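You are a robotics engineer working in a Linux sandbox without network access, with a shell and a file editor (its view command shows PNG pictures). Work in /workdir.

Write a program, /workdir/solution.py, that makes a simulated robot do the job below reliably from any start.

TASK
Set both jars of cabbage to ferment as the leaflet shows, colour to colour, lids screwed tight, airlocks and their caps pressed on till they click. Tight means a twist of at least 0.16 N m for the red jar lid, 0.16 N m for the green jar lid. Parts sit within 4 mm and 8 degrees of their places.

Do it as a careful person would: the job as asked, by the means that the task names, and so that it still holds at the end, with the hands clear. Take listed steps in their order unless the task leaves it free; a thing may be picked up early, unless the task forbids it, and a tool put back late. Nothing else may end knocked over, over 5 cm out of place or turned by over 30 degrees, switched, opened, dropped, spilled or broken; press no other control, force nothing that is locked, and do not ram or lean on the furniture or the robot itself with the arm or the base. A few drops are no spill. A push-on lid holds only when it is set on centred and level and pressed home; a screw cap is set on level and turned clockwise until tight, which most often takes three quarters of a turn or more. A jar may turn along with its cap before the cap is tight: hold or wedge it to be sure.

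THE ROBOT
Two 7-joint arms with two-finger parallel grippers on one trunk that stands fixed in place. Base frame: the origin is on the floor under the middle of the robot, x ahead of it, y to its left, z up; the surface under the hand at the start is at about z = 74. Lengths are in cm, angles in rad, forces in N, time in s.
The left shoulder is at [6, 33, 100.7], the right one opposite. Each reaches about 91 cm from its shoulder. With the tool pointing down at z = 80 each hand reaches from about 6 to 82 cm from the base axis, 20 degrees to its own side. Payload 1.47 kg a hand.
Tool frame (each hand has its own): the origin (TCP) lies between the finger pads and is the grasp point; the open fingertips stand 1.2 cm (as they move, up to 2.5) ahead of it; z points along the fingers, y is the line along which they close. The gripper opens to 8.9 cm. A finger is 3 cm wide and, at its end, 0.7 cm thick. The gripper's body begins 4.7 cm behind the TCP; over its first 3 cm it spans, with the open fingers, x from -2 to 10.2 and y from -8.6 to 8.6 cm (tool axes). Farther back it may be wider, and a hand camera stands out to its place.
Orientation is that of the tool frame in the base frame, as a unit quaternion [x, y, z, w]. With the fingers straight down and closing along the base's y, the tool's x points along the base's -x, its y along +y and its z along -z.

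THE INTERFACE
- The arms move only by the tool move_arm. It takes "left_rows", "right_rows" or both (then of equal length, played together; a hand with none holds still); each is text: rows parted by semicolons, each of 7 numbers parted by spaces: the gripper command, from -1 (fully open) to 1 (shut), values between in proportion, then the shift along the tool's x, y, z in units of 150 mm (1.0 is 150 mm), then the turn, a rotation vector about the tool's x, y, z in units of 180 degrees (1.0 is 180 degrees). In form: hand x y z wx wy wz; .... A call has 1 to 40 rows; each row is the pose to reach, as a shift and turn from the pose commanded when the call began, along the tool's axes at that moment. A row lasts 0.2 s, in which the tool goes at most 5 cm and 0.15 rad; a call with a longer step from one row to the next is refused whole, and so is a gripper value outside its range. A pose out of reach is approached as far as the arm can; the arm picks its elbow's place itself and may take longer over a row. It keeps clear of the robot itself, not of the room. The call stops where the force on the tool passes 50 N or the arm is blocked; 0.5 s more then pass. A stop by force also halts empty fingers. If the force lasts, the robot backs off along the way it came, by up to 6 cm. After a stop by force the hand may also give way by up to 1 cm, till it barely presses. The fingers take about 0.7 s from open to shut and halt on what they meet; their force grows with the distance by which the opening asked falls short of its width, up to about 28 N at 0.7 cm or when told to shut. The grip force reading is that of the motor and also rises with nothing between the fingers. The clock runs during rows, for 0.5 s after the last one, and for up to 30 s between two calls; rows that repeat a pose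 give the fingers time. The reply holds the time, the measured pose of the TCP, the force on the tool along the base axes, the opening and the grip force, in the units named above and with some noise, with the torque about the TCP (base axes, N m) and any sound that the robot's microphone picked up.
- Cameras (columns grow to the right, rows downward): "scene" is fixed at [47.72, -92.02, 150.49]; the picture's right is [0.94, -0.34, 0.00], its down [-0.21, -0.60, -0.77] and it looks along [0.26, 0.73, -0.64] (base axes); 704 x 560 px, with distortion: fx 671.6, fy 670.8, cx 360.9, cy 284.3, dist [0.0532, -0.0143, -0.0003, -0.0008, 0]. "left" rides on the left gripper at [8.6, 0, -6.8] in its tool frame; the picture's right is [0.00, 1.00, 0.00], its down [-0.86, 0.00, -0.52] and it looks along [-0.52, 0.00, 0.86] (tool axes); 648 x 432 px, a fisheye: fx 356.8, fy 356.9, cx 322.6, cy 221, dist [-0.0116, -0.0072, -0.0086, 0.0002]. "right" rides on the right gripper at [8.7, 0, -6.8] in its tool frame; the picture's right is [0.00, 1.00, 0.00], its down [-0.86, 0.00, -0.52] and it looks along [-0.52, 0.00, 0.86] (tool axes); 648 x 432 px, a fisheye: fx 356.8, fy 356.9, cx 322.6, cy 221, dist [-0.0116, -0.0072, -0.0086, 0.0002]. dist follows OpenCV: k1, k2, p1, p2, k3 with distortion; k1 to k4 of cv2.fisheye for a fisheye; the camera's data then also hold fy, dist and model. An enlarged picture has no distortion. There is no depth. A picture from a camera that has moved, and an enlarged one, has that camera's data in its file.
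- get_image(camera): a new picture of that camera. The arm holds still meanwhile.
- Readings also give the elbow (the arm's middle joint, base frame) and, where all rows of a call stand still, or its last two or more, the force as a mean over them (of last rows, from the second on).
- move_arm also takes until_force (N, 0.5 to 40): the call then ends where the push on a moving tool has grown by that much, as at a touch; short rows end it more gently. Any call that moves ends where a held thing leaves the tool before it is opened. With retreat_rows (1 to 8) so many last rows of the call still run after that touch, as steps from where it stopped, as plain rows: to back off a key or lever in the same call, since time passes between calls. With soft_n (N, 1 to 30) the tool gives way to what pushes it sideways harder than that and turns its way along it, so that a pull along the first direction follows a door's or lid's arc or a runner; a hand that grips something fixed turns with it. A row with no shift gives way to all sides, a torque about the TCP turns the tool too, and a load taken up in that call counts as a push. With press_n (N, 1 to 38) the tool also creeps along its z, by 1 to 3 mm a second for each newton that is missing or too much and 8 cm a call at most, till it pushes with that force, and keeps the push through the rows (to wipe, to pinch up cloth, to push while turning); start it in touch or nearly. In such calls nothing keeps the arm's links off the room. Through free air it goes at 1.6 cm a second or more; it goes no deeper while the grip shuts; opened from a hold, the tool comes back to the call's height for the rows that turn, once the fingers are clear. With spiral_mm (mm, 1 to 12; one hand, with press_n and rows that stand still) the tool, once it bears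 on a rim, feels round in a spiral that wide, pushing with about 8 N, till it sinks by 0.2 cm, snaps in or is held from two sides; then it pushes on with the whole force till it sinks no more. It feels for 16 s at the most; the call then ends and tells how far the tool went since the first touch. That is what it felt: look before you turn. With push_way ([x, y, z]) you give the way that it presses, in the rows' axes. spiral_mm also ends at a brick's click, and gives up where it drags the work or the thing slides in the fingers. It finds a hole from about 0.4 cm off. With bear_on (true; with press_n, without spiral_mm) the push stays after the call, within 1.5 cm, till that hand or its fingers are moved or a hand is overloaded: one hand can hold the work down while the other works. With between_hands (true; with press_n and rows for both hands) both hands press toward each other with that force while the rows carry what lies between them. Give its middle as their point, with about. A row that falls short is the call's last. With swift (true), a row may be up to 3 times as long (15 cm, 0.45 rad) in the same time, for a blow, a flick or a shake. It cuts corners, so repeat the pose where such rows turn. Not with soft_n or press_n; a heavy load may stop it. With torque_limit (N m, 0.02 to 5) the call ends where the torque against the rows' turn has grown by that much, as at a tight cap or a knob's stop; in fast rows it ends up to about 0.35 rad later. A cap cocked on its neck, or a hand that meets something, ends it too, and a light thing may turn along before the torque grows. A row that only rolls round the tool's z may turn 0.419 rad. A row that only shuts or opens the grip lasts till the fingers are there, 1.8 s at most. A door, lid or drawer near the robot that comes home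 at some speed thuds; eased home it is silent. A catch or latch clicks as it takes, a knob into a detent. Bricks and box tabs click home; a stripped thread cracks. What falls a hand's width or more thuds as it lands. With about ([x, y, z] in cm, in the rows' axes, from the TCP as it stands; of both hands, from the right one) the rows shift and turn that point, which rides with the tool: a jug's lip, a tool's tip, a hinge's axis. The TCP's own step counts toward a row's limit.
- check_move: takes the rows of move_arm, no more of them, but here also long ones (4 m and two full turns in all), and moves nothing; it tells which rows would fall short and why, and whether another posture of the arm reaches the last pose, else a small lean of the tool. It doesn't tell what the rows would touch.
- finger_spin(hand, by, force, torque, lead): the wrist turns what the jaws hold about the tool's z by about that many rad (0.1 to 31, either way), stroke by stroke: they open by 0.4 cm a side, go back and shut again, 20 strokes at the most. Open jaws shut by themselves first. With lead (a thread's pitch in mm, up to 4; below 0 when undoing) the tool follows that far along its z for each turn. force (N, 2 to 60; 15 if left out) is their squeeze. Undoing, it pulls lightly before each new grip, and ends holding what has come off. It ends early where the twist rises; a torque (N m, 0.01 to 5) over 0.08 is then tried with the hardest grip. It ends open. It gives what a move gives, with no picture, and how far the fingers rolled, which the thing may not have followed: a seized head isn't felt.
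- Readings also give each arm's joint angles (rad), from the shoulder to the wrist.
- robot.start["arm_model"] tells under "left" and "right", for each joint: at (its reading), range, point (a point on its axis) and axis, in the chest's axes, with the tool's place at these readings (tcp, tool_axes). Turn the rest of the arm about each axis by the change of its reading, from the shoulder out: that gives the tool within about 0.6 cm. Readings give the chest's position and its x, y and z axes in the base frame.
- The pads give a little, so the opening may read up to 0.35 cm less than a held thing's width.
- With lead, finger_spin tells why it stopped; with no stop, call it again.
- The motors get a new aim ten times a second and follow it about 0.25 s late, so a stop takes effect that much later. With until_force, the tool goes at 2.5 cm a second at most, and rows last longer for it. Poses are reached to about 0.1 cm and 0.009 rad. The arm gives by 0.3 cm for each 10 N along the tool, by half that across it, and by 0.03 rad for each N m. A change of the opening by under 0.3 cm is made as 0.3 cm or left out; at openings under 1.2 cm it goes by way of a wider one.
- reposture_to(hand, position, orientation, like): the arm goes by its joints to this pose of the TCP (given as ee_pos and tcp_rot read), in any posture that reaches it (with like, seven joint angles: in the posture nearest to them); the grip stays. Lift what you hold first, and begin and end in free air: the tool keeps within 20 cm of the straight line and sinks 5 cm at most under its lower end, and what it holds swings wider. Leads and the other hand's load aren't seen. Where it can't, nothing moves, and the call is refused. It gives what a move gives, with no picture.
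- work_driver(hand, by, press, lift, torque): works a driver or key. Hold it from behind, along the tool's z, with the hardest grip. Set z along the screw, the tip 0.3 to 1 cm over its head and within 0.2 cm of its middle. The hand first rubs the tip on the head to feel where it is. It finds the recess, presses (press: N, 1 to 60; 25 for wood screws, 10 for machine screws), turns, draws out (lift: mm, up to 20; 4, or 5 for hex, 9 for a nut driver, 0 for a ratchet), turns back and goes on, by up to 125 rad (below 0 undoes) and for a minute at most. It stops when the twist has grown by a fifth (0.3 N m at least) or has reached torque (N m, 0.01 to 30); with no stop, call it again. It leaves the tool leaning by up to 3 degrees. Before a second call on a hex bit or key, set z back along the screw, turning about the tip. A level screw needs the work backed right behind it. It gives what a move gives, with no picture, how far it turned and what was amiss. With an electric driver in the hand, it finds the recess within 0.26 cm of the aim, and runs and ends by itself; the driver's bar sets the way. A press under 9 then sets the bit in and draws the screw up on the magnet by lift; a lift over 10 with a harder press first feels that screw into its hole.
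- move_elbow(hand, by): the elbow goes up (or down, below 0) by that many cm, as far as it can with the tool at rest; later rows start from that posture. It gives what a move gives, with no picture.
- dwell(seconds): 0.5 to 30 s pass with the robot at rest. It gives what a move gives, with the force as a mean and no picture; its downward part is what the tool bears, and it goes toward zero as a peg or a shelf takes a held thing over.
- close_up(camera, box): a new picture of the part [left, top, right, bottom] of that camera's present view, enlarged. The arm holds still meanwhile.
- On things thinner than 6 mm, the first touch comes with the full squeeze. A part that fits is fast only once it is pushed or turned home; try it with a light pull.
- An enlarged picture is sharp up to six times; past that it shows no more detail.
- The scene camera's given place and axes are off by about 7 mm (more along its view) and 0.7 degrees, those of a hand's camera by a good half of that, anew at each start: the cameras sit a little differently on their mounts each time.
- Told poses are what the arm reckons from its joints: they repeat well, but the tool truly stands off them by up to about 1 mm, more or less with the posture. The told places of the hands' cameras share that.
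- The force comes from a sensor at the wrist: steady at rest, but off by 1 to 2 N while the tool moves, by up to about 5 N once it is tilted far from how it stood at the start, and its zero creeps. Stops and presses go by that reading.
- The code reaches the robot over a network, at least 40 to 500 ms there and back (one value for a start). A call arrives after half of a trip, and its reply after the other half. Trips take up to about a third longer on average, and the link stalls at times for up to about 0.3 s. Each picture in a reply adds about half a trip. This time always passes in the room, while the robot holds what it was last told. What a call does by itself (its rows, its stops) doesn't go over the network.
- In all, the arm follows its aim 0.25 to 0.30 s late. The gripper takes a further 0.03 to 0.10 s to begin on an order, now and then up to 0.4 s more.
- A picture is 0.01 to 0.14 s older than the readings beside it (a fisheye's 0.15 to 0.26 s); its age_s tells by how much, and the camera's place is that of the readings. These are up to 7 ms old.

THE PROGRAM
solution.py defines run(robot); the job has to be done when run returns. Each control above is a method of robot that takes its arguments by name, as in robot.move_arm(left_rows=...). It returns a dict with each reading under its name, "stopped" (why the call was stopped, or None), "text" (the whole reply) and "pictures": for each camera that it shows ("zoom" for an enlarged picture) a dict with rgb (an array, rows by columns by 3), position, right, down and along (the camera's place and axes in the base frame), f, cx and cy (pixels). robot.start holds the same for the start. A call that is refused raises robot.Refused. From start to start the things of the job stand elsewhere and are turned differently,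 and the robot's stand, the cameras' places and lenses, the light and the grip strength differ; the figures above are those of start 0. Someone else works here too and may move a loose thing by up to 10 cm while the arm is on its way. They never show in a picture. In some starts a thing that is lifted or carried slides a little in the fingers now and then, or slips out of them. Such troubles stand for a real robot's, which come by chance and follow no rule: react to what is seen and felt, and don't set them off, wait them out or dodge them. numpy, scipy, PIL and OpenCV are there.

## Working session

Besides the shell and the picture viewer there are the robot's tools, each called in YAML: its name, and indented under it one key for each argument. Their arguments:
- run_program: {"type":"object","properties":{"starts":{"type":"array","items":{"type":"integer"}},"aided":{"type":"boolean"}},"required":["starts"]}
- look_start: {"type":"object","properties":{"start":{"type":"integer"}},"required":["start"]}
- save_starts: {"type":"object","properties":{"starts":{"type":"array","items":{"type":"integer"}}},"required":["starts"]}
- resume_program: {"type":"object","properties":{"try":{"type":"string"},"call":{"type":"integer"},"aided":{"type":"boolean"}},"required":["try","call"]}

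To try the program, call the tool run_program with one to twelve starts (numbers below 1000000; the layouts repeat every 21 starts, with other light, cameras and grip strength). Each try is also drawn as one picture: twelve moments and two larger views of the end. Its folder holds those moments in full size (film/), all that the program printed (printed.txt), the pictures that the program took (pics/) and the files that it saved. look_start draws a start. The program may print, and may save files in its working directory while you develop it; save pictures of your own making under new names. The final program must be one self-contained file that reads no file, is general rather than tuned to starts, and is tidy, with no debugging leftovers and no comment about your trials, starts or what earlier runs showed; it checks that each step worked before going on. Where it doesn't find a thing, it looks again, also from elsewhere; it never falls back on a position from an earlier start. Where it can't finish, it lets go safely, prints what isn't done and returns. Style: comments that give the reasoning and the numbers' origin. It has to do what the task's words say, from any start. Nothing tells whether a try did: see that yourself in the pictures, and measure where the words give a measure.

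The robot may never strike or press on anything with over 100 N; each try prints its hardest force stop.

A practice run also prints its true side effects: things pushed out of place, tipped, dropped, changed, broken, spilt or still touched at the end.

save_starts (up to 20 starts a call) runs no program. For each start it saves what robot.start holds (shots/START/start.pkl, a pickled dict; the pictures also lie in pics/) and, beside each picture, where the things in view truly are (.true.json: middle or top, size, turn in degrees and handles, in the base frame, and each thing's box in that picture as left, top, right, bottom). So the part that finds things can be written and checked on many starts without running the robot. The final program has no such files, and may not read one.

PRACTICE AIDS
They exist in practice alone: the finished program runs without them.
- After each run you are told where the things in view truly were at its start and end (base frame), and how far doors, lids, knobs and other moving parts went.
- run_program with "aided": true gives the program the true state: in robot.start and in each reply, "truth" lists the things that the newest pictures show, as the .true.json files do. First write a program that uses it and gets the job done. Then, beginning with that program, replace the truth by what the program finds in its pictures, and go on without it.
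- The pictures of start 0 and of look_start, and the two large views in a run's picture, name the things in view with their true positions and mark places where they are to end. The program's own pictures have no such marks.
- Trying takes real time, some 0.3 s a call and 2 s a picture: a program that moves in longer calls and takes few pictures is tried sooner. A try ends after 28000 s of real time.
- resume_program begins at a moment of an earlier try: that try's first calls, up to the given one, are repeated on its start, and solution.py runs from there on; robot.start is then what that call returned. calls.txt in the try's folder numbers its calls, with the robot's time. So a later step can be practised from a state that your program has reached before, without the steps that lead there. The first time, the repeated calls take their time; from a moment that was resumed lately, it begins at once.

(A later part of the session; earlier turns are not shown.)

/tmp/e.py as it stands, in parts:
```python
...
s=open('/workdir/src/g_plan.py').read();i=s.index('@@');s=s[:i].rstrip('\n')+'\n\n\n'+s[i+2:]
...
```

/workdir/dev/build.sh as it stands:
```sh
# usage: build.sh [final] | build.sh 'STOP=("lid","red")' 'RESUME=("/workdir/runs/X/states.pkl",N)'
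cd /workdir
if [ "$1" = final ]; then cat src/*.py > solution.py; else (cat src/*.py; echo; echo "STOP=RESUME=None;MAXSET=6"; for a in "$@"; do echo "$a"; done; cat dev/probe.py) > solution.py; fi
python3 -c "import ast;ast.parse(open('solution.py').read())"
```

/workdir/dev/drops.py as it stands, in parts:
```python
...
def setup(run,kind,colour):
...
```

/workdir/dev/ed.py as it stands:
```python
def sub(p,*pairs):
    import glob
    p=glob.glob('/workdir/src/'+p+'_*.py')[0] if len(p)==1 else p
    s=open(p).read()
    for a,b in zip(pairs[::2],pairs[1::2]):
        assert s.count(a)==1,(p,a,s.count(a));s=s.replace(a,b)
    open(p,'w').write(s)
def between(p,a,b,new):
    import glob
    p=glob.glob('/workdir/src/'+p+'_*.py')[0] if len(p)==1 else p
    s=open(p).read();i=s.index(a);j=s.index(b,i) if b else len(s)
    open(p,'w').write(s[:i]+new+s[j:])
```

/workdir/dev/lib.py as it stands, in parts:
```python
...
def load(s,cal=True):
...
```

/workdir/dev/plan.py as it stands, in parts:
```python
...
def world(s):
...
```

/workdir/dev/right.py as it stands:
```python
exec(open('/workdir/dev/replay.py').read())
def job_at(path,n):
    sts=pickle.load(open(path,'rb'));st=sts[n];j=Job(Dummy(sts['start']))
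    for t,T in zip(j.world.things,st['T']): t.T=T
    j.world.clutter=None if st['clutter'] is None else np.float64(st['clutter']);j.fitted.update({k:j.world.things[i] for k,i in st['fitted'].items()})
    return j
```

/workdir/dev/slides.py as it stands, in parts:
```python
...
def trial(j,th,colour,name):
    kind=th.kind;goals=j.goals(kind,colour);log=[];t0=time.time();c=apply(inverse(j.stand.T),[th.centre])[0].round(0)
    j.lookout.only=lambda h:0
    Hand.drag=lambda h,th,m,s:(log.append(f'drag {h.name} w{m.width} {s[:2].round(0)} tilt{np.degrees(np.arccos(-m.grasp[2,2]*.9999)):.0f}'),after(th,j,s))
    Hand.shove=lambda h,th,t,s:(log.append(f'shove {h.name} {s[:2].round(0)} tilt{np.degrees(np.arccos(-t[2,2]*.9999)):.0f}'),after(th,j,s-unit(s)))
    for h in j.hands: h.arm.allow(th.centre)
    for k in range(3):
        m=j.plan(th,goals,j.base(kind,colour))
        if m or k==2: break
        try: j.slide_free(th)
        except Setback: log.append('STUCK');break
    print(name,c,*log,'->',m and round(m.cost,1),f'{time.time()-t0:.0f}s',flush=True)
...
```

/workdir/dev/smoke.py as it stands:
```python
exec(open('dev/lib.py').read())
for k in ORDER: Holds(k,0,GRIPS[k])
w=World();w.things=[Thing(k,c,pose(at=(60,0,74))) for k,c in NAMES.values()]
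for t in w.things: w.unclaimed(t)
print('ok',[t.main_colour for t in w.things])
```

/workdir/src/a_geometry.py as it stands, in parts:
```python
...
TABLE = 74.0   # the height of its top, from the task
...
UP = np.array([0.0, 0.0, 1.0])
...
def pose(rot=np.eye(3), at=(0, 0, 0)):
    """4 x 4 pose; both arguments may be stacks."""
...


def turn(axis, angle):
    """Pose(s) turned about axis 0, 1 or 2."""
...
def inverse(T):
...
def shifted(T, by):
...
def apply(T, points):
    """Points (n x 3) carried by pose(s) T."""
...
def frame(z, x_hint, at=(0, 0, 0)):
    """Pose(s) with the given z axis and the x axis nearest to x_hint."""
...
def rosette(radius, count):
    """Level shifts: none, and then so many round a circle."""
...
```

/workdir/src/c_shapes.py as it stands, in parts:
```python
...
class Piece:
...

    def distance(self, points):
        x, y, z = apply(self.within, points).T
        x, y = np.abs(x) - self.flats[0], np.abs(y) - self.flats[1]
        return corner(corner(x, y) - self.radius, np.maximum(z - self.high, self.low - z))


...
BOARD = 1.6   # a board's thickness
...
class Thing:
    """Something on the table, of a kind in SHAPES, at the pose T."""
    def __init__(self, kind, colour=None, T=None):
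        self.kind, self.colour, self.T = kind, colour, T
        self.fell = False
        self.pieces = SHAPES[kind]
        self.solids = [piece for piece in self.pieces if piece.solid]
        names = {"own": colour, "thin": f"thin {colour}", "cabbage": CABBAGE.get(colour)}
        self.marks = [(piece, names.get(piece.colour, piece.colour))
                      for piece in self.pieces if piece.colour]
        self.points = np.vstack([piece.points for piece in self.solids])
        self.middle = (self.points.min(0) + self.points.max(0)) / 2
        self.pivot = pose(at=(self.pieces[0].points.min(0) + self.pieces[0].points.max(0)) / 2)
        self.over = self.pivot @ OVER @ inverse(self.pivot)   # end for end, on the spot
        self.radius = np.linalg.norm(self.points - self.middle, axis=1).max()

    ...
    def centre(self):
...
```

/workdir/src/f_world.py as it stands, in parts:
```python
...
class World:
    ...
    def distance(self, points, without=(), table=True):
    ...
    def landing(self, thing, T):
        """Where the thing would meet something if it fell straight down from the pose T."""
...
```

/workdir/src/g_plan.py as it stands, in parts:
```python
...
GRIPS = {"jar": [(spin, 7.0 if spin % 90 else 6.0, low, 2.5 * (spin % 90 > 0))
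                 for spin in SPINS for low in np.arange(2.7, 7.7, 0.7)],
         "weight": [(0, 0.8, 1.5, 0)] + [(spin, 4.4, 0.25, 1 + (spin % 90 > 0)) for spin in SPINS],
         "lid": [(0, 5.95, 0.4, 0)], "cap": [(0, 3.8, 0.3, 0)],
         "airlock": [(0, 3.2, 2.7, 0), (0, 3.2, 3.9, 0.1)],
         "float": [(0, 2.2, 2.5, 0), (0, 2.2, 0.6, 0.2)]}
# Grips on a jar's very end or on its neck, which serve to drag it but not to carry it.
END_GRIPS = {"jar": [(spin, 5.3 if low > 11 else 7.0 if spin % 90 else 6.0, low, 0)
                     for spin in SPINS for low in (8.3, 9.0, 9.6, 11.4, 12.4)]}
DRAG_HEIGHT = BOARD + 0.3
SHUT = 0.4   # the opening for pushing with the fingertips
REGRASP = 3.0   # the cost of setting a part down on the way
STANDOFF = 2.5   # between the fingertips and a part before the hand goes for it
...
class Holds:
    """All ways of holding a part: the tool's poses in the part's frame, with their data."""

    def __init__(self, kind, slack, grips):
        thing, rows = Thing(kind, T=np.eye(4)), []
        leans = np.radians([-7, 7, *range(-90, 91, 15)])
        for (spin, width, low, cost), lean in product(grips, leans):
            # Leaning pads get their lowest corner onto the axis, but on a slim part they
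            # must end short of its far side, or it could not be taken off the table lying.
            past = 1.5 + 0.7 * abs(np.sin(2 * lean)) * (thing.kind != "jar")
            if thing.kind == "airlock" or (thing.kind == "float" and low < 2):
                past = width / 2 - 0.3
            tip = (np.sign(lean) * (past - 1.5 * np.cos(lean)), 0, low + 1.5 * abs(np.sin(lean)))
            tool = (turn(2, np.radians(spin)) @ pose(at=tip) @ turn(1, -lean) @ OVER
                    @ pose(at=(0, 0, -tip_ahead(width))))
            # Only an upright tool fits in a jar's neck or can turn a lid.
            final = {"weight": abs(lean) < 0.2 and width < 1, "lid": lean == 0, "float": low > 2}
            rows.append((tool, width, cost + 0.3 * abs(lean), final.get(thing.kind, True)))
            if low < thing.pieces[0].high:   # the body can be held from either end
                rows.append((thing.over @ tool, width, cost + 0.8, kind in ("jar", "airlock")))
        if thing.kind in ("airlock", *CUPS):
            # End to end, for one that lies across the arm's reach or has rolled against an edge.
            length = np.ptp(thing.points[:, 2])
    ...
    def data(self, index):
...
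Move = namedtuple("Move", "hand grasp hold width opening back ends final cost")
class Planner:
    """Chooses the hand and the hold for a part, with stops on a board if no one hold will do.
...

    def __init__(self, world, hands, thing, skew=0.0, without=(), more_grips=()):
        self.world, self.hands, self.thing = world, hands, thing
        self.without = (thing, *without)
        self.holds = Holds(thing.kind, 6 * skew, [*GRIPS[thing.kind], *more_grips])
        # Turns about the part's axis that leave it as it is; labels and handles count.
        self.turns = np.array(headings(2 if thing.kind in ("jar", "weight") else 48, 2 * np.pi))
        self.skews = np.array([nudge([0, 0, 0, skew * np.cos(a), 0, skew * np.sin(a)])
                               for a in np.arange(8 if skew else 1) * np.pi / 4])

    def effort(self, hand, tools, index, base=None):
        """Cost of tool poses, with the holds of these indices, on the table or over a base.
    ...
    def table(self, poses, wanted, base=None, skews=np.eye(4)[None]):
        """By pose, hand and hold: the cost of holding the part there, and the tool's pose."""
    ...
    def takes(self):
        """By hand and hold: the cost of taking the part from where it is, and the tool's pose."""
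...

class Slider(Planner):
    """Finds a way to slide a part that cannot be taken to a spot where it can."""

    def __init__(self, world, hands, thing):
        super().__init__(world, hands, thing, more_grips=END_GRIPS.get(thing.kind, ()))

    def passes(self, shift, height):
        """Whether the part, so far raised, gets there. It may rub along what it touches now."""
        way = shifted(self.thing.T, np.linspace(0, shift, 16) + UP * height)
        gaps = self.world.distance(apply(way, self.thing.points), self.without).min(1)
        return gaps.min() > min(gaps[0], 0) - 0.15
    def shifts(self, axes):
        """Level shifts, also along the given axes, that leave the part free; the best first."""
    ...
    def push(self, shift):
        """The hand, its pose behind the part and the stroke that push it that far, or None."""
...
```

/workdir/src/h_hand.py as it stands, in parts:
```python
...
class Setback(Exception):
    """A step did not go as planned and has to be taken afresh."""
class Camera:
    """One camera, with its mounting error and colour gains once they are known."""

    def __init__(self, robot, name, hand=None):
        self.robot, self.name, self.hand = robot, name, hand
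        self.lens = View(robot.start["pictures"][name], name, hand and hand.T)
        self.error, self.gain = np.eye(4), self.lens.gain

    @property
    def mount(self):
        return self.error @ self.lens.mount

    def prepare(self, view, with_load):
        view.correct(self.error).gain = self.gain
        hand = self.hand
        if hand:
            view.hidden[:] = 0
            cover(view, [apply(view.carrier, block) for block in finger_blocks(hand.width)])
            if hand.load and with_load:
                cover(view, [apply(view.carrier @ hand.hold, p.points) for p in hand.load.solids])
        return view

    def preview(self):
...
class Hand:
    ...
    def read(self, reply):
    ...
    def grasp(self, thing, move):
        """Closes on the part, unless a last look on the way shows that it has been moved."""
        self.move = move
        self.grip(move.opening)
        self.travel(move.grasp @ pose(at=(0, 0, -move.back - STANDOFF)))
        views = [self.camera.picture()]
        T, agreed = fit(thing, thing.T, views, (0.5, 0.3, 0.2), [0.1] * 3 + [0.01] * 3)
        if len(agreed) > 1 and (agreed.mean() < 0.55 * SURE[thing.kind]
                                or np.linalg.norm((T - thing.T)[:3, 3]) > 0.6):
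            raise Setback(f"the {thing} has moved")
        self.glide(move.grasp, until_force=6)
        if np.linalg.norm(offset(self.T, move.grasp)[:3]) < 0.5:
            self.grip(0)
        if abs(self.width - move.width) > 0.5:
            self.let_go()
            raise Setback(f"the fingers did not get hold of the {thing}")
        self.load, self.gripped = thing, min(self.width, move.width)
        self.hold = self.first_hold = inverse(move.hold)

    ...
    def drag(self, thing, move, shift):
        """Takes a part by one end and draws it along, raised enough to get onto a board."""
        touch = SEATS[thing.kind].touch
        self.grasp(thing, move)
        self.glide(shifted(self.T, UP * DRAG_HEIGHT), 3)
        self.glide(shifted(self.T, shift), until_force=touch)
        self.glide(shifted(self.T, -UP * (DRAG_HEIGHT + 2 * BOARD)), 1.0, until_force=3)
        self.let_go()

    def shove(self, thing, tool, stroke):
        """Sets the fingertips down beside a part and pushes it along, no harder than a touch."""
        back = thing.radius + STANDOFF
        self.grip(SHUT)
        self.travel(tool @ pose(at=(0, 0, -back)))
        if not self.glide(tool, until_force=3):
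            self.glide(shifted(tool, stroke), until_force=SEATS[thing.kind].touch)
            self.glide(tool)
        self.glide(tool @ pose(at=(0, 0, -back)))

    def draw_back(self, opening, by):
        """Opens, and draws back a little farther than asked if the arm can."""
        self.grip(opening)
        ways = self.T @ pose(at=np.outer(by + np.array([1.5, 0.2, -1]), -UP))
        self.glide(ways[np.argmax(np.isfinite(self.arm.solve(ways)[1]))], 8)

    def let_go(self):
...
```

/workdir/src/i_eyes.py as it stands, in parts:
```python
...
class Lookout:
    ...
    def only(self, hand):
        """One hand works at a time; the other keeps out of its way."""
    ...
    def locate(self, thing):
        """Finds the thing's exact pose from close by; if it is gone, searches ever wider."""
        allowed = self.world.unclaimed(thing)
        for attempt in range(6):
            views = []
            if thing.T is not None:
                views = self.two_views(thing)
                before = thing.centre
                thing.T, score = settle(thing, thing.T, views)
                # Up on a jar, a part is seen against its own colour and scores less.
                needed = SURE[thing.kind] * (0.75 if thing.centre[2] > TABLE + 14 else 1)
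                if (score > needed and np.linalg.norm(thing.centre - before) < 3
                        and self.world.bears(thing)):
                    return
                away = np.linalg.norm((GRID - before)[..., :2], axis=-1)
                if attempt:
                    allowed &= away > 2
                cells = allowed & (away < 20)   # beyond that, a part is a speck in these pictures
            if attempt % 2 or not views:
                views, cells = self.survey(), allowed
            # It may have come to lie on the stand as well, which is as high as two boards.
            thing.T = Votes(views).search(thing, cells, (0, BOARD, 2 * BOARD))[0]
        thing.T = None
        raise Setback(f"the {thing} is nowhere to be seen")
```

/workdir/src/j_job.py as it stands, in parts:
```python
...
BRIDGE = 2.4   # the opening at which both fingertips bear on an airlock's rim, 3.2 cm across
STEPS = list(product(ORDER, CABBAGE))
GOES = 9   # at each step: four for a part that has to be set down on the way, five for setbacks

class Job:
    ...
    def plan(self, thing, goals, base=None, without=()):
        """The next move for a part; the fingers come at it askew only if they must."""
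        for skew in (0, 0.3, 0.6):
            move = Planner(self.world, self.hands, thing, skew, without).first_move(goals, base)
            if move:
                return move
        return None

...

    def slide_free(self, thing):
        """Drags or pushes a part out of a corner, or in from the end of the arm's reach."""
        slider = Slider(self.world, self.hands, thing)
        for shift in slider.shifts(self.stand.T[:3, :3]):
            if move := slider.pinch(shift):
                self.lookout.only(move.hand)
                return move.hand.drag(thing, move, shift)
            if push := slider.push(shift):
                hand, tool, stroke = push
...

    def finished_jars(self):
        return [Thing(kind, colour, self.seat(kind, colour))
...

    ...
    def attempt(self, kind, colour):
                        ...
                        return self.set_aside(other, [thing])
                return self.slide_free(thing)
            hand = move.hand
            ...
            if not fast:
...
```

```bash
cd /workdir && cat > /tmp/t.py <<'E'
import sys;sys.argv=sys.argv[:1];exec(open('/workdir/dev/drops.py').read())
for kind,i in [('cap',2),('cap',12),('cap',28),('cap',38),('cap',61),('cap',27),('float',39),('float',45),('airlock',11),('lid',58),('lid',48),('weight',44),('weight',48),('weight',60)]:
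    run,colour,T=pickle.load(open(f'data/drops_{kind}.pkl','rb'))[i];j,th,goals=setup(run,kind,colour);th.T=T
    S=Slider(j.world,j.hands,th);R=j.stand.T[:3,:3];sh=S.shifts(R)
    print(kind,i,apply(inverse(j.stand.T),[th.centre])[0].round(1),'good',[tuple(int(round(v)) for v in (s@R)[:2]) for s in sh][:9])
    print('    pass',[tuple(int(round(v)) for v in s[:2]) for s in rosette(6,12)[1:] if S.passes(R@s,.3)],'push3',[tuple(int(round(v)) for v in s[:2]) for s in rosette(3,12)[1:] if S.push(R@s)],'push8',[tuple(int(round(v)) for v in s[:2]) for s in rosette(8,12)[1:] if S.push(R@s)])
E
python3 /tmp/t.py | sed 's/, /,/g'
```

```text
cap 2 [-5.6  8.4  0.7] good [(3,2),(5,3),(3,5),(-5,3),(-3,5),(0,6),(-10,0),(9,5),(5,9)]
    pass [(6,0),(5,3),(3,5),(0,6),(-3,5),(-5,3),(-6,0)] push3 [] push8 []
cap 12 [-4.8 -6.3  1.9] good [(1,-3),(0,-3),(-1,-3),(-3,-5),(0,-6),(3,-5),(5,-3),(-5,-3),(5,-9)]
    pass [(6,0),(-6,0),(-5,-3),(-3,-5),(0,-6),(3,-5),(5,-3)] push3 [(3,0),(-3,0)] push8 [(8,0),(-8,0)]
cap 28 [ 1.  -0.2  3.9] good [(0,-6),(-3,-5),(0,-10),(-5,-9),(0,-14),(-7,-12),(-7,12),(0,14)]
    pass [(0,6),(-3,5),(-3,-5),(0,-6)] push3 [] push8 []
cap 38 [3.7 7.5 0.7] good [(2,3),(0,3),(-1,3),(0,6),(5,3),(3,5),(-3,5),(9,5),(5,9)]
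    pass [(6,0),(5,3),(3,5),(0,6),(-3,5),(-5,3),(-6,0)] push3 [] push8 []
cap 61 [6.5 5.1 3.9] good [(3,1),(6,0),(3,5),(0,6),(5,3),(9,5),(10,0),(5,9),(-5,9)]
    pass [(6,0),(5,3),(3,5),(0,6),(-3,5),(-5,3),(-6,0)] push3 [(-3,0)] push8 []
cap 27 [-2.3 19.7  0.7] good [(-2,-3),(-3,-1),(0,-3),(-5,-3),(-3,-5),(0,-6),(3,-5),(5,-3),(-9,-5)]
    pass [(6,0),(5,3),(3,5),(0,6),(-3,5),(-5,3),(-6,0),(-5,-3),(-3,-5),(0,-6),(3,-5),(5,-3)] push3 [(3,0)] push8 []
float 39 [-1.   0.1  4.3] good [(0,-6),(3,-5),(0,-10),(7,12),(3,5),(0,-14),(7,-12),(5,-9),(0,6)]
    pass [(3,5),(0,6),(0,-6),(3,-5)] push3 [(0,3)] push8 []
float 45 [8.2 6.6 1.9] good [(1,3),(0,3),(-1,3),(3,2),(5,3),(3,5),(0,6),(-3,5),(6,0)]
    pass [(6,0),(5,3),(3,5),(0,6),(-3,5),(-5,3),(-6,0)] push3 [] push8 []
airlock 11 [11.7  7.5  1.6] good [(2,3),(3,2),(3,0),(-2,3),(0,3),(3,5),(6,0),(-3,5),(5,3)]
    pass [(0,6),(-3,5),(-5,3),(-6,0)] push3 [(-3,0)] push8 []
lid 58 [-5.2  8.9  1.3] good [(-5,3),(-3,5),(-1,3),(0,6),(-9,5),(-10,0),(9,5),(-14,0),(-12,7)]
    pass [(6,0),(5,3),(3,5),(0,6),(-3,5),(-5,3),(-6,0)] push3 [(3,0)] push8 []
lid 48 [0.8 7.7 2.9] good [(-1,3),(0,3),(1,3),(0,6),(3,5),(-3,5),(-5,9),(0,10),(5,9)]
    pass [(6,0),(5,3),(3,5),(0,6),(-3,5),(-5,3),(-6,0)] push3 [(3,0),(-3,0)] push8 [(-8,0)]
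weight 44 [1.3 3.1 4.7] good [(-1,3),(-5,3),(3,5),(-5,9),(0,10),(5,9),(-12,7),(7,12)]
    pass [(3,5),(0,6),(-3,5),(-5,3)] push3 [] push8 []
weight 48 [-0.3 -1.   4.4] good [(0,-6),(0,-10),(0,-14),(7,-12),(-7,-12),(-7,12),(3,-5)]
    pass [(0,6),(-3,5),(-3,-5),(0,-6),(3,-5)] push3 [(0,3),(-1,3)] push8 []
weight 60 [-14.   -2.    1.2] good [(-1,3),(-3,2),(-5,3),(-3,5),(-6,0),(-10,0),(-9,5),(-5,9),(-12,7)]
    pass [(0,6)] push3 [] push8 []
```

```bash
cd /workdir && cat > /tmp/e.py <<'E'
exec(open('/workdir/dev/ed.py').read())
between('h','    def shove(self','    def draw_back(self','')
sub('g','SHUT = 0.4   # the opening for pushing with the fingertips\n','','DRAG_HEIGHT = BOARD + 0.3\n','DRAG_HEIGHT = BOARD + 0.3   # enough to get onto a board\n')
sub('h','draws it along, raised enough to get onto a board."""','draws it along. Its other end may trail on the table."""')
between('g','\n\nclass Slider(Planner):',None,'''
    def clearings(self):
        """Level shifts over a free way after which the part could be taken; the best first."""
        thing, ranked = self.thing, []
        raised = shifted(thing.T, UP * DRAG_HEIGHT)
        for shift in np.vstack([rosette(far, 12)[1:] for far in (4, 8, 12)]):
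            way = shifted(raised, np.linspace(0, shift, 16))
            if self.world.distance(apply(way, thing.points), self.without).min() > -0.3:
                moved = Thing(thing.kind, T=self.world.landing(thing, way[-1]))
                costs = Planner(self.world, self.hands, moved, without=[thing]).takes()[0]
                # Several holds must suit, since a part never slides quite as planned.
                cost = np.sort(costs, None)[:3].mean() + 0.2 * np.linalg.norm(shift)
                ranked.append((cost, *shift))
        return [np.array(shift) for cost, *shift in sorted(ranked) if np.isfinite(cost)]

    def first_drag(self):
        """A move that takes hold of the part and the shift that drags it clear, or None."""
        take, grasps = self.takes()
        for shift in self.clearings() if np.isfinite(take.min()) else ():
            total = take.copy()
            for (h, hand), part in product(enumerate(self.hands), (0.5, 1)):
                index = np.flatnonzero(np.isfinite(total[h]))
                moved = shifted(grasps[h, index], shift * part + UP * DRAG_HEIGHT)
                total[h, index] += self.effort(hand, moved, index)
            h, g = np.unravel_index(np.argmin(total), total.shape)
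            if np.isfinite(total[h, g]):
                return Move(self.hands[h], grasps[h, g].astype(float), *self.holds.data(g),
                            None, False, total[h, g]), shift
        return None
''')
between('j','    def slide_free(self','    def finished_jars','''    def drag_clear(self, thing):
        """Drags a part out of a corner, or in from the very end of the arm's reach."""
        for skew in SKEWS:
            drag = Planner(self.world, self.hands, thing, skew,
                           more_grips=END_GRIPS.get(thing.kind, ())).first_drag()
            if drag:
                move, shift = drag
                self.lookout.only(move.hand)
                return move.hand.drag(thing, move, shift)
        raise Setback(f"there is no way to take the {thing}")

''')
sub('j','self.slide_free(thing)','self.drag_clear(thing)','for skew in (0, 0.3, 0.6):','for skew in SKEWS:','''"""The next move for a part; the fingers come at it askew only if they must."""''','''"""The next move for a part, or None."""''',
'''STEPS = list(''','''SKEWS = (0, 0.3, 0.6)   # the fingers come at a part askew only as far as they must
STEPS = list(''')
sub('/workdir/dev/slides.py','j.slide_free(th)','j.drag_clear(th)')
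E
python3 /tmp/e.py && python3 dev/smoke.py && cat > dev/jars.py <<'E'
"""Jars moved outward, or lying in the gap beside the stand."""
import sys;B=sys.argv[1];sys.argv=sys.argv[:1];exec(open('/workdir/dev/slides.py').read())
rng=np.random.default_rng(0)
if B=='far':
    for dx,dy,a in [(0,0,0),(1,0,0),(2,0,0),(0,6,0),(0,0,3.14),(-2,3,.5),(-4,3,1),(-6,5,1.4),(-9,5,1.4)]:
        j=job_at('data/042_start1011.pkl',0);th=j.world.things[4];c=pose(at=th.centre);th.T=shifted(c@turn(2,a)@inverse(c)@th.T,(dx,dy,0));trial(j,th,'red',f'{dx},{dy},{a}')
else:
    for z,x,c in [([.997,-.052,-.056],[.013,-.603,.798],[71.01,5.37,77.81]),([.997,-.054,-.047],[.008,-.566,.825],[71.07,5.2,77.77]),([1,-.017,-.025],[.011,-.577,.817],[71.2,5.28,77.57]),([1,-.06,0],[-.038,-.629,.777],[71.38,5.59,77.14]),([1,-.05,0],[0,-.6,.8],[66,5.4,77.8]),([-1,.05,0],[0,-.6,.8],[66,5.4,77.8])]:
        j=job_at('data/042_start1019.pkl',0);th=j.world.things[4];th.T=frame(z,x,c)@pose(at=-th.middle);trial(j,th,'red',str(c))
E
export OMP_NUM_THREADS=1 OPENBLAS_NUM_THREADS=1
python3 dev/jars.py far > /tmp/d1.txt 2>&1 &
python3 dev/jars.py gap > /tmp/d2.txt 2>&1 &
wait; cat /tmp/d1.txt /tmp/d2.txt
```

```text
ok ['red', 'purple', 'pale', 'grey', 'grey', 'red', 'green', 'red', 'green', 'red', 'green', 'board', 'board', 'paper']
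0,0,0 [-29.  32.   3.] drag left w6.0 [-8.  0.] tilt45 -> 6.3 10s
1,0,0 [-29.  33.   3.] STUCK -> None 1s
2,0,0 [-29.  34.   3.] STUCK -> None 1s
0,6,0 [-35.  32.   3.] drag left w6.0 [-8.  0.] tilt45 -> 6.4 9s
0,0,3.14 [-29.  32.   3.] drag left w5.3 [-8.  0.] tilt45 -> 4.5 6s
-2,3,0.5 [-32.  30.   3.] drag left w6.0 [-4.  7.] tilt48 -> 19.0 9s
-4,3,1 [-32.  28.   3.] STUCK -> None 1s
-6,5,1.4 [-34.  26.   3.] STUCK -> None 1s
-9,5,1.4 [-34.  23.   3.] STUCK -> None 1s
[71.01, 5.37, 77.81] [-16.   4.   4.] -> 30.7 6s
[71.07, 5.2, 77.77] [-16.   4.   4.] drag right w7.0 [-2.  3.] tilt16 -> 3.6 3s
[71.2, 5.28, 77.57] [-16.   4.   4.] STUCK -> None 1s
[71.38, 5.59, 77.14] [-16.   4.   3.] -> 3.9 0s
[66, 5.4, 77.8] [-16.  -1.   4.] -> 42.8 2s
[66, 5.4, 77.8] [-16.  -1.   4.] -> 9.3 1s
```

```bash
cd /workdir && cat > /tmp/e.py <<'E'
exec(open('/workdir/dev/ed.py').read())
sub('g','''    """All ways of holding a part: the tool's poses in the part's frame, with their data."""

    def __init__(self, kind, slack, grips):
        thing, rows = Thing(kind, T=np.eye(4)), []
''','''    """All ways of holding a part: the tool's poses in the part's frame, with their data.

    For dragging, it is enough that the fingers `barely` catch it.
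    """

    def __init__(self, kind, slack, barely):
        thing, rows = Thing(kind, T=np.eye(4)), []
        grips = GRIPS[kind] + JAR_ENDS * (barely and kind == "jar")
''','''                past = width / 2 - 0.3
''','''                past = width / 2 - 0.3
            elif barely and thing.kind == "jar":
                past = 0.6
''','''END_GRIPS = {"jar": [(spin, 5.3 if low > 11 else 7.0 if spin % 90 else 6.0, low, 0)
                     for spin in SPINS for low in (8.3, 9.0, 9.6, 11.4, 12.4)]}
''','''JAR_ENDS = ([(spin, 7.0 if spin % 90 else 6.0, low, 0) for spin in SPINS for low in (8.3, 9, 9.7)]
            + [(spin, 5.3, low, 0) for spin in range(0, 180, 30) for low in (11.4, 12.4)])
''','more_grips=()','barely=False','[*GRIPS[thing.kind], *more_grips]','barely')
between('j','    def drag_clear(self','    def finished_jars','''    def drag_clear(self, thing):
        """Drags a part out of a corner, or in from the very end of the arm's reach."""
        thing.misses = 0
        for skew in () if thing.aloft else SKEWS:
            drag = Planner(self.world, self.hands, thing, skew, barely=True).first_drag()
            if drag:
                move, shift = drag
                self.lookout.only(move.hand)
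                return move.hand.drag(thing, move, shift)
        raise Setback(f"there is no way to take the {thing}")

''')
sub('j','''                return self.drag_clear(thing)
''','''            if not move or thing.misses > 1:   # the same grasp would only fail a third time
                return self.drag_clear(thing)
''','GOES = 9   # at each step: four for a part that has to be set down on the way, five for setbacks','GOES = 12   # at each step: four for a part that has to be set down on the way, eight for setbacks')
sub('c','        self.fell = False\n','        self.fell, self.misses = False, 0   # whether it was dropped; failed grasps in a row\n',
'''    def distance(self, points):
        local = apply(inverse(self.T), points)''','''    @property
    def aloft(self):
        """Whether it is up on a jar, whose mouth is 14.9 cm over the table."""
        return self.centre[2] > TABLE + 14

    def distance(self, points):
        local = apply(inverse(self.T), points)''')
sub('i','thing.centre[2] > TABLE + 14','thing.aloft')
sub('h','''            self.let_go()
            raise Setback(f"the fingers did not get hold of the {thing}")
        self.load, self.gripped = thing, min(self.width, move.width)
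''','''            thing.misses += 1
            self.let_go()
            raise Setback(f"the fingers did not get hold of the {thing}")
        self.load, self.gripped, thing.misses = thing, min(self.width, move.width), 0
''')
sub('/workdir/dev/smoke.py','Holds(k,0,GRIPS[k])','Holds(k,0,False),Holds(k,0,True)')
E
python3 /tmp/e.py && python3 dev/smoke.py
export OMP_NUM_THREADS=1 OPENBLAS_NUM_THREADS=1
python3 dev/jars.py far > /tmp/d1.txt 2>&1 &
python3 dev/jars.py gap > /tmp/d2.txt 2>&1 &
wait; cat /tmp/d1.txt /tmp/d2.txt; sed -n '/def drag(self/,/def draw_back/p' src/h_hand.py
```

```text
ok ['red', 'purple', 'pale', 'grey', 'grey', 'red', 'green', 'red', 'green', 'red', 'green', 'board', 'board', 'paper']
0,0,0 [-29.  32.   3.] drag left w6.0 [-8.  0.] tilt45 -> 6.3 9s
1,0,0 [-29.  33.   3.] drag left w6.0 [-12.   0.] tilt48 -> 5.3 9s
2,0,0 [-29.  34.   3.] STUCK -> None 1s
0,6,0 [-35.  32.   3.] drag left w6.0 [-10.   6.] tilt45 -> 5.4 9s
0,0,3.14 [-29.  32.   3.] drag left w5.3 [-8.  0.] tilt45 -> 4.5 5s
-2,3,0.5 [-32.  30.   3.] drag left w6.0 [-6. 10.] tilt48 -> 7.1 9s
-4,3,1 [-32.  28.   3.] STUCK -> None 1s
-6,5,1.4 [-34.  26.   3.] STUCK -> None 1s
-9,5,1.4 [-34.  23.   3.] STUCK -> None 1s
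[71.01, 5.37, 77.81] [-16.   4.   4.] -> 30.7 6s
[71.07, 5.2, 77.77] [-16.   4.   4.] drag left w7.0 [-2.  3.] tilt11 -> 3.6 3s
[71.2, 5.28, 77.57] [-16.   4.   4.] drag left w7.0 [-2.  3.] tilt10 -> 3.7 3s
[71.38, 5.59, 77.14] [-16.   4.   3.] -> 3.9 0s
[66, 5.4, 77.8] [-16.  -1.   4.] -> 42.8 2s
[66, 5.4, 77.8] [-16.  -1.   4.] -> 9.3 0s
    def drag(self, thing, move, shift):
        """Takes a part by one end and draws it along. Its other end may trail on the table."""
        touch = SEATS[thing.kind].touch
        self.grasp(thing, move)
        self.glide(shifted(self.T, UP * DRAG_HEIGHT), 3)
        self.glide(shifted(self.T, shift), until_force=touch)
        self.glide(shifted(self.T, -UP * (DRAG_HEIGHT + 2 * BOARD)), 1.0, until_force=3)
        self.let_go()

    def draw_back(self, opening, by):
```

```bash
cd /workdir && python3 - <<'E'
exec(open('/workdir/dev/ed.py').read())
sub('h','''(DRAG_HEIGHT + 2 * BOARD)), 1.0, until_force=3)''','''(DRAG_HEIGHT + 2 * BOARD)), 1.0, until_force=touch)''')
E
bash dev/build.sh 'MAXSET=10' 'STOP=("weight","red")' 'RESUME=("/workdir/data/042_start1019.pkl",0)'
```

```text
(no output)
```

resume_program:
  try: "042_start1019"
  call: 64
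  aided: true

```text
start 1019: the program ran to its end; ended at 385 s after 104 calls; force stops 0; side effects: none; picture: runs/044_start1019/film.png
truly, at the start (base frame, cm): jar stand middle [65.8, -10.3, 75.6], turned -94.0 degrees; red cabbage jar middle [58.2, 44.7, 77.5], turned 1.0 degrees; glass weight middle [57.2, 8.5, 77.1], turned 41.0 degrees; airlock float middle [62.1, 20.3, 77.5], turned -90.0 degrees; white cabbage jar middle [72.0, -63.3, 77.5], turned -6.0 degrees; glass weight middle [57.0, -52.3, 77.1], turned 37.0 degrees; airlock float middle [60.8, -40.3, 77.5], turned -87.0 degrees; red jar lid middle [69.0, -33.2, 76.9], turned -51.0 degrees; red airlock middle [82.7, 26.0, 75.6], turned -58.0 degrees; red airlock cap middle [47.6, -18.4, 74.7], turned 19.0 degrees; green jar lid middle [45.6, 9.6, 76.4], turned -148.0 degrees; green airlock middle [64.7, -60.5, 75.6], turned 93.0 degrees; green airlock cap middle [43.8, 24.3, 74.7], turned -79.0 degrees; fermenting set right board middle [59.8, -40.3, 74.8], turned -87.0 degrees; fermenting set left board middle [61.1, 20.3, 74.8], turned -90.0 degrees
truly, at the end (base frame, cm): jar stand middle [65.8, -10.3, 75.6], turned -93.0 degrees; red cabbage jar middle [66.1, -4.1, 82.0], turned 87.0 degrees; glass weight middle [57.2, 8.5, 77.1], turned 41.0 degrees; airlock float middle [62.1, 20.3, 77.5], turned -90.0 degrees; white cabbage jar middle [65.4, -16.5, 82.0], turned 87.0 degrees; glass weight middle [57.0, -52.3, 77.1], turned 37.0 degrees; airlock float middle [60.8, -40.3, 77.5], turned -87.0 degrees; red jar lid middle [69.0, -33.2, 76.9], turned -51.0 degrees; red airlock middle [82.7, 26.0, 75.6], turned -58.0 degrees; red airlock cap middle [47.6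, -18.4, 74.7], turned 19.0 degrees; green jar lid middle [45.6, 9.6, 76.4], turned -148.0 degrees; green airlock middle [64.7, -60.5, 75.6], turned 93.0 degrees; green airlock cap middle [43.8, 24.3, 74.7], turned -79.0 degrees; fermenting set right board middle [59.8, -40.3, 74.8], turned -87.0 degrees; fermenting set leaflet middle [95.3, -8.3, 87.3], turned -101.0 degrees; fermenting set left board middle [61.1, 20.3, 74.8], turned -90.0 degrees
```

run_program:
  starts: [1011]
  aided: true

```text
start 1011: the program ran to its end; ended at 300 s after 129 calls; force stops 0; side effects: none; picture: runs/045_start1011/film.png
truly, at the start (base frame, cm): jar stand middle [68.5, 1.0, 75.6], turned -90.0 degrees; red cabbage jar middle [94.3, 33.2, 77.0], turned -80.0 degrees; glass weight middle [74.8, 22.4, 77.1], turned -56.0 degrees; airlock float middle [69.5, 30.5, 77.5], turned -90.0 degrees; white cabbage jar middle [79.9, 6.8, 80.8], turned 103.0 degrees; glass weight middle [57.3, -6.0, 75.5], turned 108.0 degrees; airlock float middle [67.4, -29.7, 77.5], turned -99.0 degrees; red jar lid middle [64.9, -17.5, 76.9], turned 71.0 degrees; red airlock middle [53.2, 7.9, 75.6], turned 149.0 degrees; red airlock cap middle [49.7, -32.6, 75.7], turned 69.0 degrees; green jar lid middle [70.2, 39.7, 76.9], turned 85.0 degrees; green airlock middle [80.3, -3.4, 75.6], turned -105.0 degrees; green airlock cap middle [55.0, 34.3, 76.3], turned 29.0 degrees; fermenting set left board middle [68.5, 30.5, 74.8], turned -90.0 degrees; fermenting set right board middle [66.5, -29.5, 74.8], turned -99.0 degrees
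truly, at the end (base frame, cm): jar stand middle [68.5, 1.0, 75.6], turned -90.0 degrees; red cabbage jar middle [68.5, 7.2, 82.0], turned -90.0 degrees; glass weight middle [74.8, 22.4, 77.1], turned -56.0 degrees; airlock float middle [69.5, 30.5, 77.5], turned -90.0 degrees; white cabbage jar middle [68.6, -5.1, 82.0], turned 91.0 degrees; glass weight middle [57.3, -6.0, 75.5], turned 108.0 degrees; airlock float middle [67.4, -29.7, 77.5], turned -99.0 degrees; red jar lid middle [64.9, -17.5, 76.9], turned 71.0 degrees; red airlock middle [53.2, 7.9, 75.6], turned 149.0 degrees; red airlock cap middle [49.7, -32.6, 75.7], turned 69.0 degrees; green jar lid middle [70.2, 39.7, 76.9], turned 85.0 degrees; green airlock middle [64.1, 23.4, 77.2], turned -90.0 degrees; green airlock cap middle [55.0, 34.3, 76.3], turned 29.0 degrees; fermenting set leaflet middle [96.6, -2.0, 87.3], turned -91.0 degrees; fermenting set right board middle [66.5, -29.5, 74.8], turned -99.0 degrees; fermenting set left board middle [68.5, 30.5, 74.8], turned -90.0 degrees
```

```bash
cd /workdir && for r in 044_start1019 045_start1011; do echo "## $r"; sed '/STEP jar green/q' runs/$r/log.txt | sed -n '/STEP jar red/,$p' | grep -v -E " repo " | sed -E 's/ M [-0-9. ]+ w / w /' | cut -c1-135; done
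```

```text
## 044_start1019
169 c1 ==== STEP jar red
174 c5 locate red jar 0.69 d -0.3 0.0 0.1 at 71.0 5.3 77.6 t94 err -0.04 0.02 -0.06 t92
174 c5 PLAN red jar None
174 c5 PLAN red jar None
179 c6   . l move 64.76 2.75 91.94 F 0.2 0.4 -0.6 w 8.59
181 c8 grasp red jar 0.64 n109 d 0.03 0.04 -0.16 r1.3 at 71.0 5.3 77.6 t92 err -0.01 0.03 -0.07 t92
186 c9   . l move 69.12 5.73 78.96 F -0.3 0.0 0.4 w 8.59 un=6
187 c10   . l move 69.15 5.59 79.02 F 1.4 -1.4 -0.1 w 6.99
189 c11   . l move 69.18 5.75 80.87 F -0.2 0.3 -4.8 w 6.99
192 c12   . l move 67.14 9.09 80.93 F -0.2 -0.3 -4.6 w 6.99 un=7
194 c13   . l move 67.20 9.14 80.53 F 0.1 -0.1 -3.8 w 6.99 un=7 stopped=FORCE
195 c14   . l move 67.19 9.15 80.62 F 0.0 0.1 0.0 w 8.63
196 c15   . l move 67.54 9.98 86.14 F -0.4 -0.4 -0.3 w 8.63
196 c15 ==== STEP jar red
201 c19 locate red jar 0.64 d -0.1 -0.5 -0.0 at 69.0 8.4 79.1 t90 err 0.01 -0.00 0.03 t90
201 c19 PLAN red jar left tilt 0 hold 90 w7.0 open 8.6 final True cost 5.1
206 c21 grasp red jar 0.58 n149 d 0.11 0.04 -0.03 r0.7 at 69.1 8.4 79.2 t89 err 0.12 0.02 0.07 t90
211 c22   . l move 70.54 8.31 79.50 F -0.1 0.1 0.3 w 8.63 un=6
212 c23   . l move 70.58 8.28 79.53 F -0.6 0.6 0.2 w 6.95
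214 c24   . l move 70.63 8.28 82.61 F 0.2 0.0 -4.7 w 6.95
228 c28   . l move 68.12 -4.35 88.44 F 0.2 1.2 -5.5 w 6.95
228 c29 sight_base stand 0.93 n62 d -0.14 -0.03 0.04 r0.3 at 65.9 -10.3 75.6 t0 err 0.05 -0.02 0.04 t0
228 c31 measure_hold red jar 0.45 n72 d 0.35 0.26 -0.62 r1.0 at 68.6 -3.9 86.3 t1 err 0.13 0.07 -0.03 t2
238 c32   . l move 55.69 -0.57 89.02 F -0.1 1.1 -5.2 w 6.95
245 c34   . l move 69.67 -2.46 88.98 F -0.1 1.2 -5.2 w 6.95
245 c35 sight_base stand 0.92 n65 d 0.02 0.01 0.02 r0.1 at 65.9 -10.3 75.6 t0 err 0.07 -0.00 0.02 t0
245 c37 measure_hold red jar 0.49 n71 d 0.37 0.16 -0.63 r1.1 at 70.2 -2.1 86.8 t1 err 0.16 0.07 -0.10 t1
250 c38   . l move 65.73 -4.44 87.00 F 0.2 1.0 -5.3 w 6.95
251 c39   . l move 65.73 -4.46 86.68 F -0.4 0.8 -5.1 w 6.95
258 c40   . l move 65.78 -4.51 84.21 F -0.2 1.6 -2.7 w 6.95 un=7 stopped=FORCE
259 c41   . l move 65.79 -4.53 84.25 F 0.0 1.2 -0.9 w 8.59
261 c42   . l move 60.90 -8.90 84.37 F 0.3 1.7 -0.6 w 8.59
261 c43 sits red jar 0.45 n148 d -0.19 -0.26 0.17 r1.2 at 66.0 -4.2 82.2 t1 err -0.08 -0.14 0.22 t0
261 c43 ==== STEP jar green
## 045_start1011
141 c50 ==== STEP jar red
152 c56 locate red jar 0.60 d -0.0 -0.0 -0.0 at 94.3 33.0 77.0 t90 err 0.01 -0.17 -0.00 t90
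152 c56 PLAN red jar left tilt 45 hold 135 w6.0 open 7.6 final False cost 6.7
156 c57   . l move 84.78 32.57 90.87 F -0.3 0.3 -0.1 w 7.61
158 c59 grasp red jar 0.79 n116 d 0.01 0.00 -0.12 r1.1 at 94.3 33.0 77.0 t89 err 0.02 -0.17 0.01 t90
163 c60   . l move 91.59 32.44 78.09 F -0.6 0.3 0.0 w 7.61 un=6
164 c61   . l move 91.59 32.44 78.11 F -0.2 1.7 -0.3 w 6.0
167 c62   . l move 91.67 32.38 81.11 F -0.4 0.3 -4.7 w 6.0
175 c67 measure_hold red jar 0.86 n101 d -0.07 -0.10 -0.87 r2.8 at 57.5 -29.7 80.6 t93 err -0.15 -0.08 -0.03 t93
179 c68   . l move 57.43 -26.66 83.45 F 0.4 -1.1 -3.8 w 6.0
179 c70 measure_hold red jar 0.84 n100 d -0.05 -0.08 -0.75 r3.1 at 57.4 -29.6 81.4 t91 err -0.13 0.03 0.01 t91
182 c71   . l move 57.63 -26.66 81.25 F 0.5 -1.4 -3.8 w 6.0 un=4
185 c72   . l move 57.64 -26.70 80.58 F 0.4 -1.4 -2.2 w 6.0 un=3 stopped=FORCE
186 c73   . l move 57.59 -26.69 80.62 F 0.5 -0.9 0.7 w 7.56
188 c74   . l move 57.48 -20.83 85.81 F 0.2 -0.8 0.6 w 7.56
188 c74 ==== STEP jar red
195 c79 locate red jar 0.60 d 0.1 -0.1 -0.0 at 57.6 -29.7 78.6 t90 err -0.06 -0.04 -0.00 t90
195 c79 PLAN red jar right tilt 45 hold -45 w6.0 open 7.6 final True cost 1.2
198 c80   . r move 60.51 -26.14 94.60 F 0.0 0.3 0.1 w 7.61
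201 c82 grasp red jar 0.82 n116 d 0.04 -0.01 0.13 r0.4 at 57.7 -29.8 78.7 t90 err -0.03 -0.05 0.09 t90
207 c83   . r move 57.61 -30.17 79.61 F -0.4 0.1 0.3 w 7.61 un=6
208 c84   . r move 57.59 -30.22 79.59 F 0.2 -0.3 0.6 w 6.0
210 c85   . r move 57.58 -30.18 82.61 F -0.6 0.1 -4.4 w 6.0
221 c90   . r move 59.40 15.15 87.38 F -0.7 0.2 -4.3 w 6.0
221 c91 sight_base stand 0.89 n157 d -0.08 -0.02 0.03 r0.0 at 68.4 1.0 75.6 t0 err -0.10 -0.04 0.03 t0
221 c93 measure_hold red jar 0.65 n103 d -0.12 -0.03 -0.02 r0.7 at 60.3 15.2 86.9 t1 err -0.12 -0.04 0.08 t0
226 c94   . r move 67.56 7.22 85.35 F -0.6 -0.1 -3.9 w 6.0
227 c95   . r move 67.45 7.12 84.90 F -0.6 0.0 -4.1 w 6.0
228 c96   . r move 67.62 7.20 84.98 F -0.5 0.0 -3.9 w 6.0
229 c97   . r move 67.51 7.10 84.93 F -0.4 0.1 -3.4 w 6.0
235 c98   . r move 67.52 7.20 82.65 F -0.4 0.6 -1.8 w 6.0 un=7 stopped=FORCE
236 c99   . r move 67.53 7.20 82.66 F -0.6 0.0 0.8 w 7.56
239 c100   . r move 60.97 7.09 89.20 F -0.5 -0.5 0.5 w 7.56
239 c101 sits red jar 0.71 n116 d 0.05 0.04 0.13 r1.1 at 68.3 7.2 82.2 t1 err -0.16 -0.00 0.18 t0
239 c101 ==== STEP jar green
```

```bash
cd /workdir && bash dev/build.sh 'MAXSET=10' 'STOP=("jar","green")' 'RESUME=("/workdir/runs/045_start1011/states.pkl",50)'
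```

```text
(no output)
```

resume_program:
  try: "042_start1011"
  call: 58
  aided: true

```text
start 1011: the program ran to its end; ended at 293 s after 64 calls; force stops 0; side effects: none; picture: runs/046_start1011/film.png
truly, at the start (base frame, cm): jar stand middle [68.5, 1.0, 75.6], turned -90.0 degrees; red cabbage jar middle [94.3, 33.2, 77.0], turned -80.0 degrees; glass weight middle [74.8, 22.4, 77.1], turned -56.0 degrees; airlock float middle [69.5, 30.5, 77.5], turned -90.0 degrees; white cabbage jar middle [79.9, 6.8, 80.8], turned 103.0 degrees; glass weight middle [57.3, -6.0, 75.5], turned 108.0 degrees; airlock float middle [67.4, -29.7, 77.5], turned -99.0 degrees; red jar lid middle [64.9, -17.5, 76.9], turned 71.0 degrees; red airlock middle [53.2, 7.9, 75.6], turned 149.0 degrees; red airlock cap middle [49.7, -32.6, 75.7], turned 69.0 degrees; green jar lid middle [70.2, 39.7, 76.9], turned 85.0 degrees; green airlock middle [80.3, -3.4, 75.6], turned -105.0 degrees; green airlock cap middle [55.0, 34.3, 76.3], turned 29.0 degrees; fermenting set left board middle [68.5, 30.5, 74.8], turned -90.0 degrees; fermenting set right board middle [66.5, -29.5, 74.8], turned -99.0 degrees
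truly, at the end (base frame, cm): jar stand middle [68.6, 1.0, 75.6], turned -90.0 degrees; red cabbage jar middle [68.6, 7.3, 82.0], turned -90.0 degrees; glass weight middle [74.8, 22.4, 77.1], turned -56.0 degrees; airlock float middle [69.5, 30.5, 77.5], turned -90.0 degrees; white cabbage jar middle [79.9, 6.8, 80.8], turned 103.0 degrees; glass weight middle [57.3, -6.0, 75.5], turned 108.0 degrees; airlock float middle [67.4, -29.7, 77.5], turned -99.0 degrees; red jar lid middle [64.9, -17.5, 76.9], turned 71.0 degrees; red airlock middle [53.2, 7.9, 75.6], turned 149.0 degrees; red airlock cap middle [49.7, -32.6, 75.7], turned 69.0 degrees; green jar lid middle [70.2, 39.7, 76.9], turned 85.0 degrees; green airlock middle [64.1, 23.5, 77.2], turned -90.0 degrees; green airlock cap middle [55.0, 34.3, 76.3], turned 29.0 degrees; fermenting set left board middle [68.5, 30.5, 74.8], turned -90.0 degrees; fermenting set leaflet middle [96.6, -2.0, 87.3], turned -91.0 degrees; fermenting set right board middle [66.5, -29.5, 74.8], turned -99.0 degrees
```

```bash
cd /workdir && cat runs/046_start1011/log.txt | grep -v -E " repo " | sed -E 's/ M [-0-9. ]+ w / w /' | cut -c1-135 | head -40
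```

```text
159 c51   . r dwel 37.67 -36.19 114.41 F -0.1 0.0 0.3 w 4.8
159 c51 ==== STEP jar red
164 c55 locate red jar 0.11 d 1.8 0.5 -0.5 at 96.2 33.6 76.5 t100 err -4.15 3.39 -0.46 t90
176 c60 locate red jar 0.66 d -0.0 0.1 0.0 at 100.2 30.2 77.0 t90 err -0.10 -0.04 -0.00 t90
176 c60 PLAN red jar None
182 c61   . l move 89.43 38.44 86.87 F -0.5 -0.4 0.5 w 7.61
186 c64 grasp red jar 0.70 n117 d -0.01 -0.09 0.05 r0.4 at 100.2 30.1 77.0 t90 err -0.11 -0.13 0.05 t90
189 c65   . l move 92.01 28.54 79.08 F -0.2 0.8 0.4 w 7.61 un=6
191 c66   . l move 92.02 28.51 78.99 F -0.4 0.5 0.3 w 5.95
193 c67   . l move 91.89 28.58 80.89 F -0.9 0.2 -2.9 w 5.95
197 c68   . l move 83.94 28.56 80.94 F -0.8 0.4 -2.4 w 5.95 un=7
201 c69   . l move 83.98 28.55 79.03 F -0.2 0.5 -1.5 w 5.95 un=7 stopped=FORCE
202 c70   . l move 83.99 28.55 79.04 F -0.3 0.3 0.0 w 7.61
204 c71   . l move 81.67 28.10 81.29 F -0.5 0.1 -0.3 w 7.61
204 c71 ==== STEP jar red
208 c75 locate red jar 0.66 d 0.0 -0.2 -0.2 at 92.3 30.0 77.0 t90 err -0.03 -0.19 -0.00 t90
208 c75 PLAN red jar left tilt 45 hold 135 w6.0 open 7.6 final False cost 6.6
214 c77 grasp red jar 0.80 n116 d 0.06 -0.01 -0.15 r1.4 at 92.3 30.0 77.0 t89 err 0.02 -0.18 0.01 t90
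219 c78   . l move 89.59 29.50 78.07 F -0.3 0.1 -0.1 w 7.61 un=6
221 c79   . l move 89.56 29.48 78.07 F 0.0 1.5 -0.1 w 6.0
223 c80   . l move 89.54 29.44 81.08 F -0.2 0.1 -4.6 w 6.0
230 c85 measure_hold red jar 0.86 n94 d -0.07 0.02 -0.26 r0.8 at 57.4 -29.6 81.4 t90 err -0.09 0.02 0.03 t90
233 c86   . l move 57.56 -26.81 80.51 F 0.1 -0.8 -3.9 w 6.0 un=4
236 c87   . l move 57.59 -26.81 79.91 F 0.3 -0.4 -2.4 w 6.0 un=3 stopped=FORCE
238 c88   . l move 57.55 -26.93 79.82 F 0.1 -1.0 1.1 w 7.56
240 c89   . l move 57.46 -21.31 85.42 F 0.0 -0.8 0.5 w 7.56
240 c89 ==== STEP jar red
247 c94 locate red jar 0.60 d 0.0 -0.1 -0.0 at 57.5 -29.7 78.6 t90 err -0.06 -0.11 -0.00 t90
247 c94 PLAN red jar right tilt 45 hold -45 w6.0 open 7.6 final True cost 1.2
250 c95   . r move 60.51 -26.08 94.62 F -0.3 0.0 0.1 w 7.61
253 c97 grasp red jar 0.81 n116 d 0.08 0.01 0.17 r0.5 at 57.6 -29.7 78.7 t90 err -0.03 -0.09 0.13 t90
259 c98   . r move 57.53 -30.18 79.57 F -0.9 -0.1 0.7 w 7.61 un=6
261 c99   . r move 57.58 -30.15 79.61 F -1.3 -0.5 0.7 w 6.0
262 c100   . r move 57.50 -30.23 82.62 F -0.7 -0.1 -4.2 w 6.0
276 c105   . r move 67.51 1.12 87.26 F -0.5 -0.2 -4.1 w 6.0
276 c106 sight_base stand 0.92 n185 d -0.09 0.02 0.03 r0.0 at 68.4 1.0 75.6 t0 err -0.10 0.00 0.03 t0
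276 c108 measure_hold red jar 0.69 n105 d -0.19 -0.04 0.00 r0.6 at 68.4 1.1 86.8 t1 err -0.09 -0.00 0.07 t0
281 c109   . r move 67.42 7.25 85.29 F -0.7 -0.3 -4.4 w 6.0
282 c110   . r move 67.46 7.24 84.98 F -0.5 0.1 -3.9 w 6.0
289 c111   . r move 67.55 7.27 82.57 F -0.5 0.4 -1.5 w 6.0 un=7 stopped=FORCE
```

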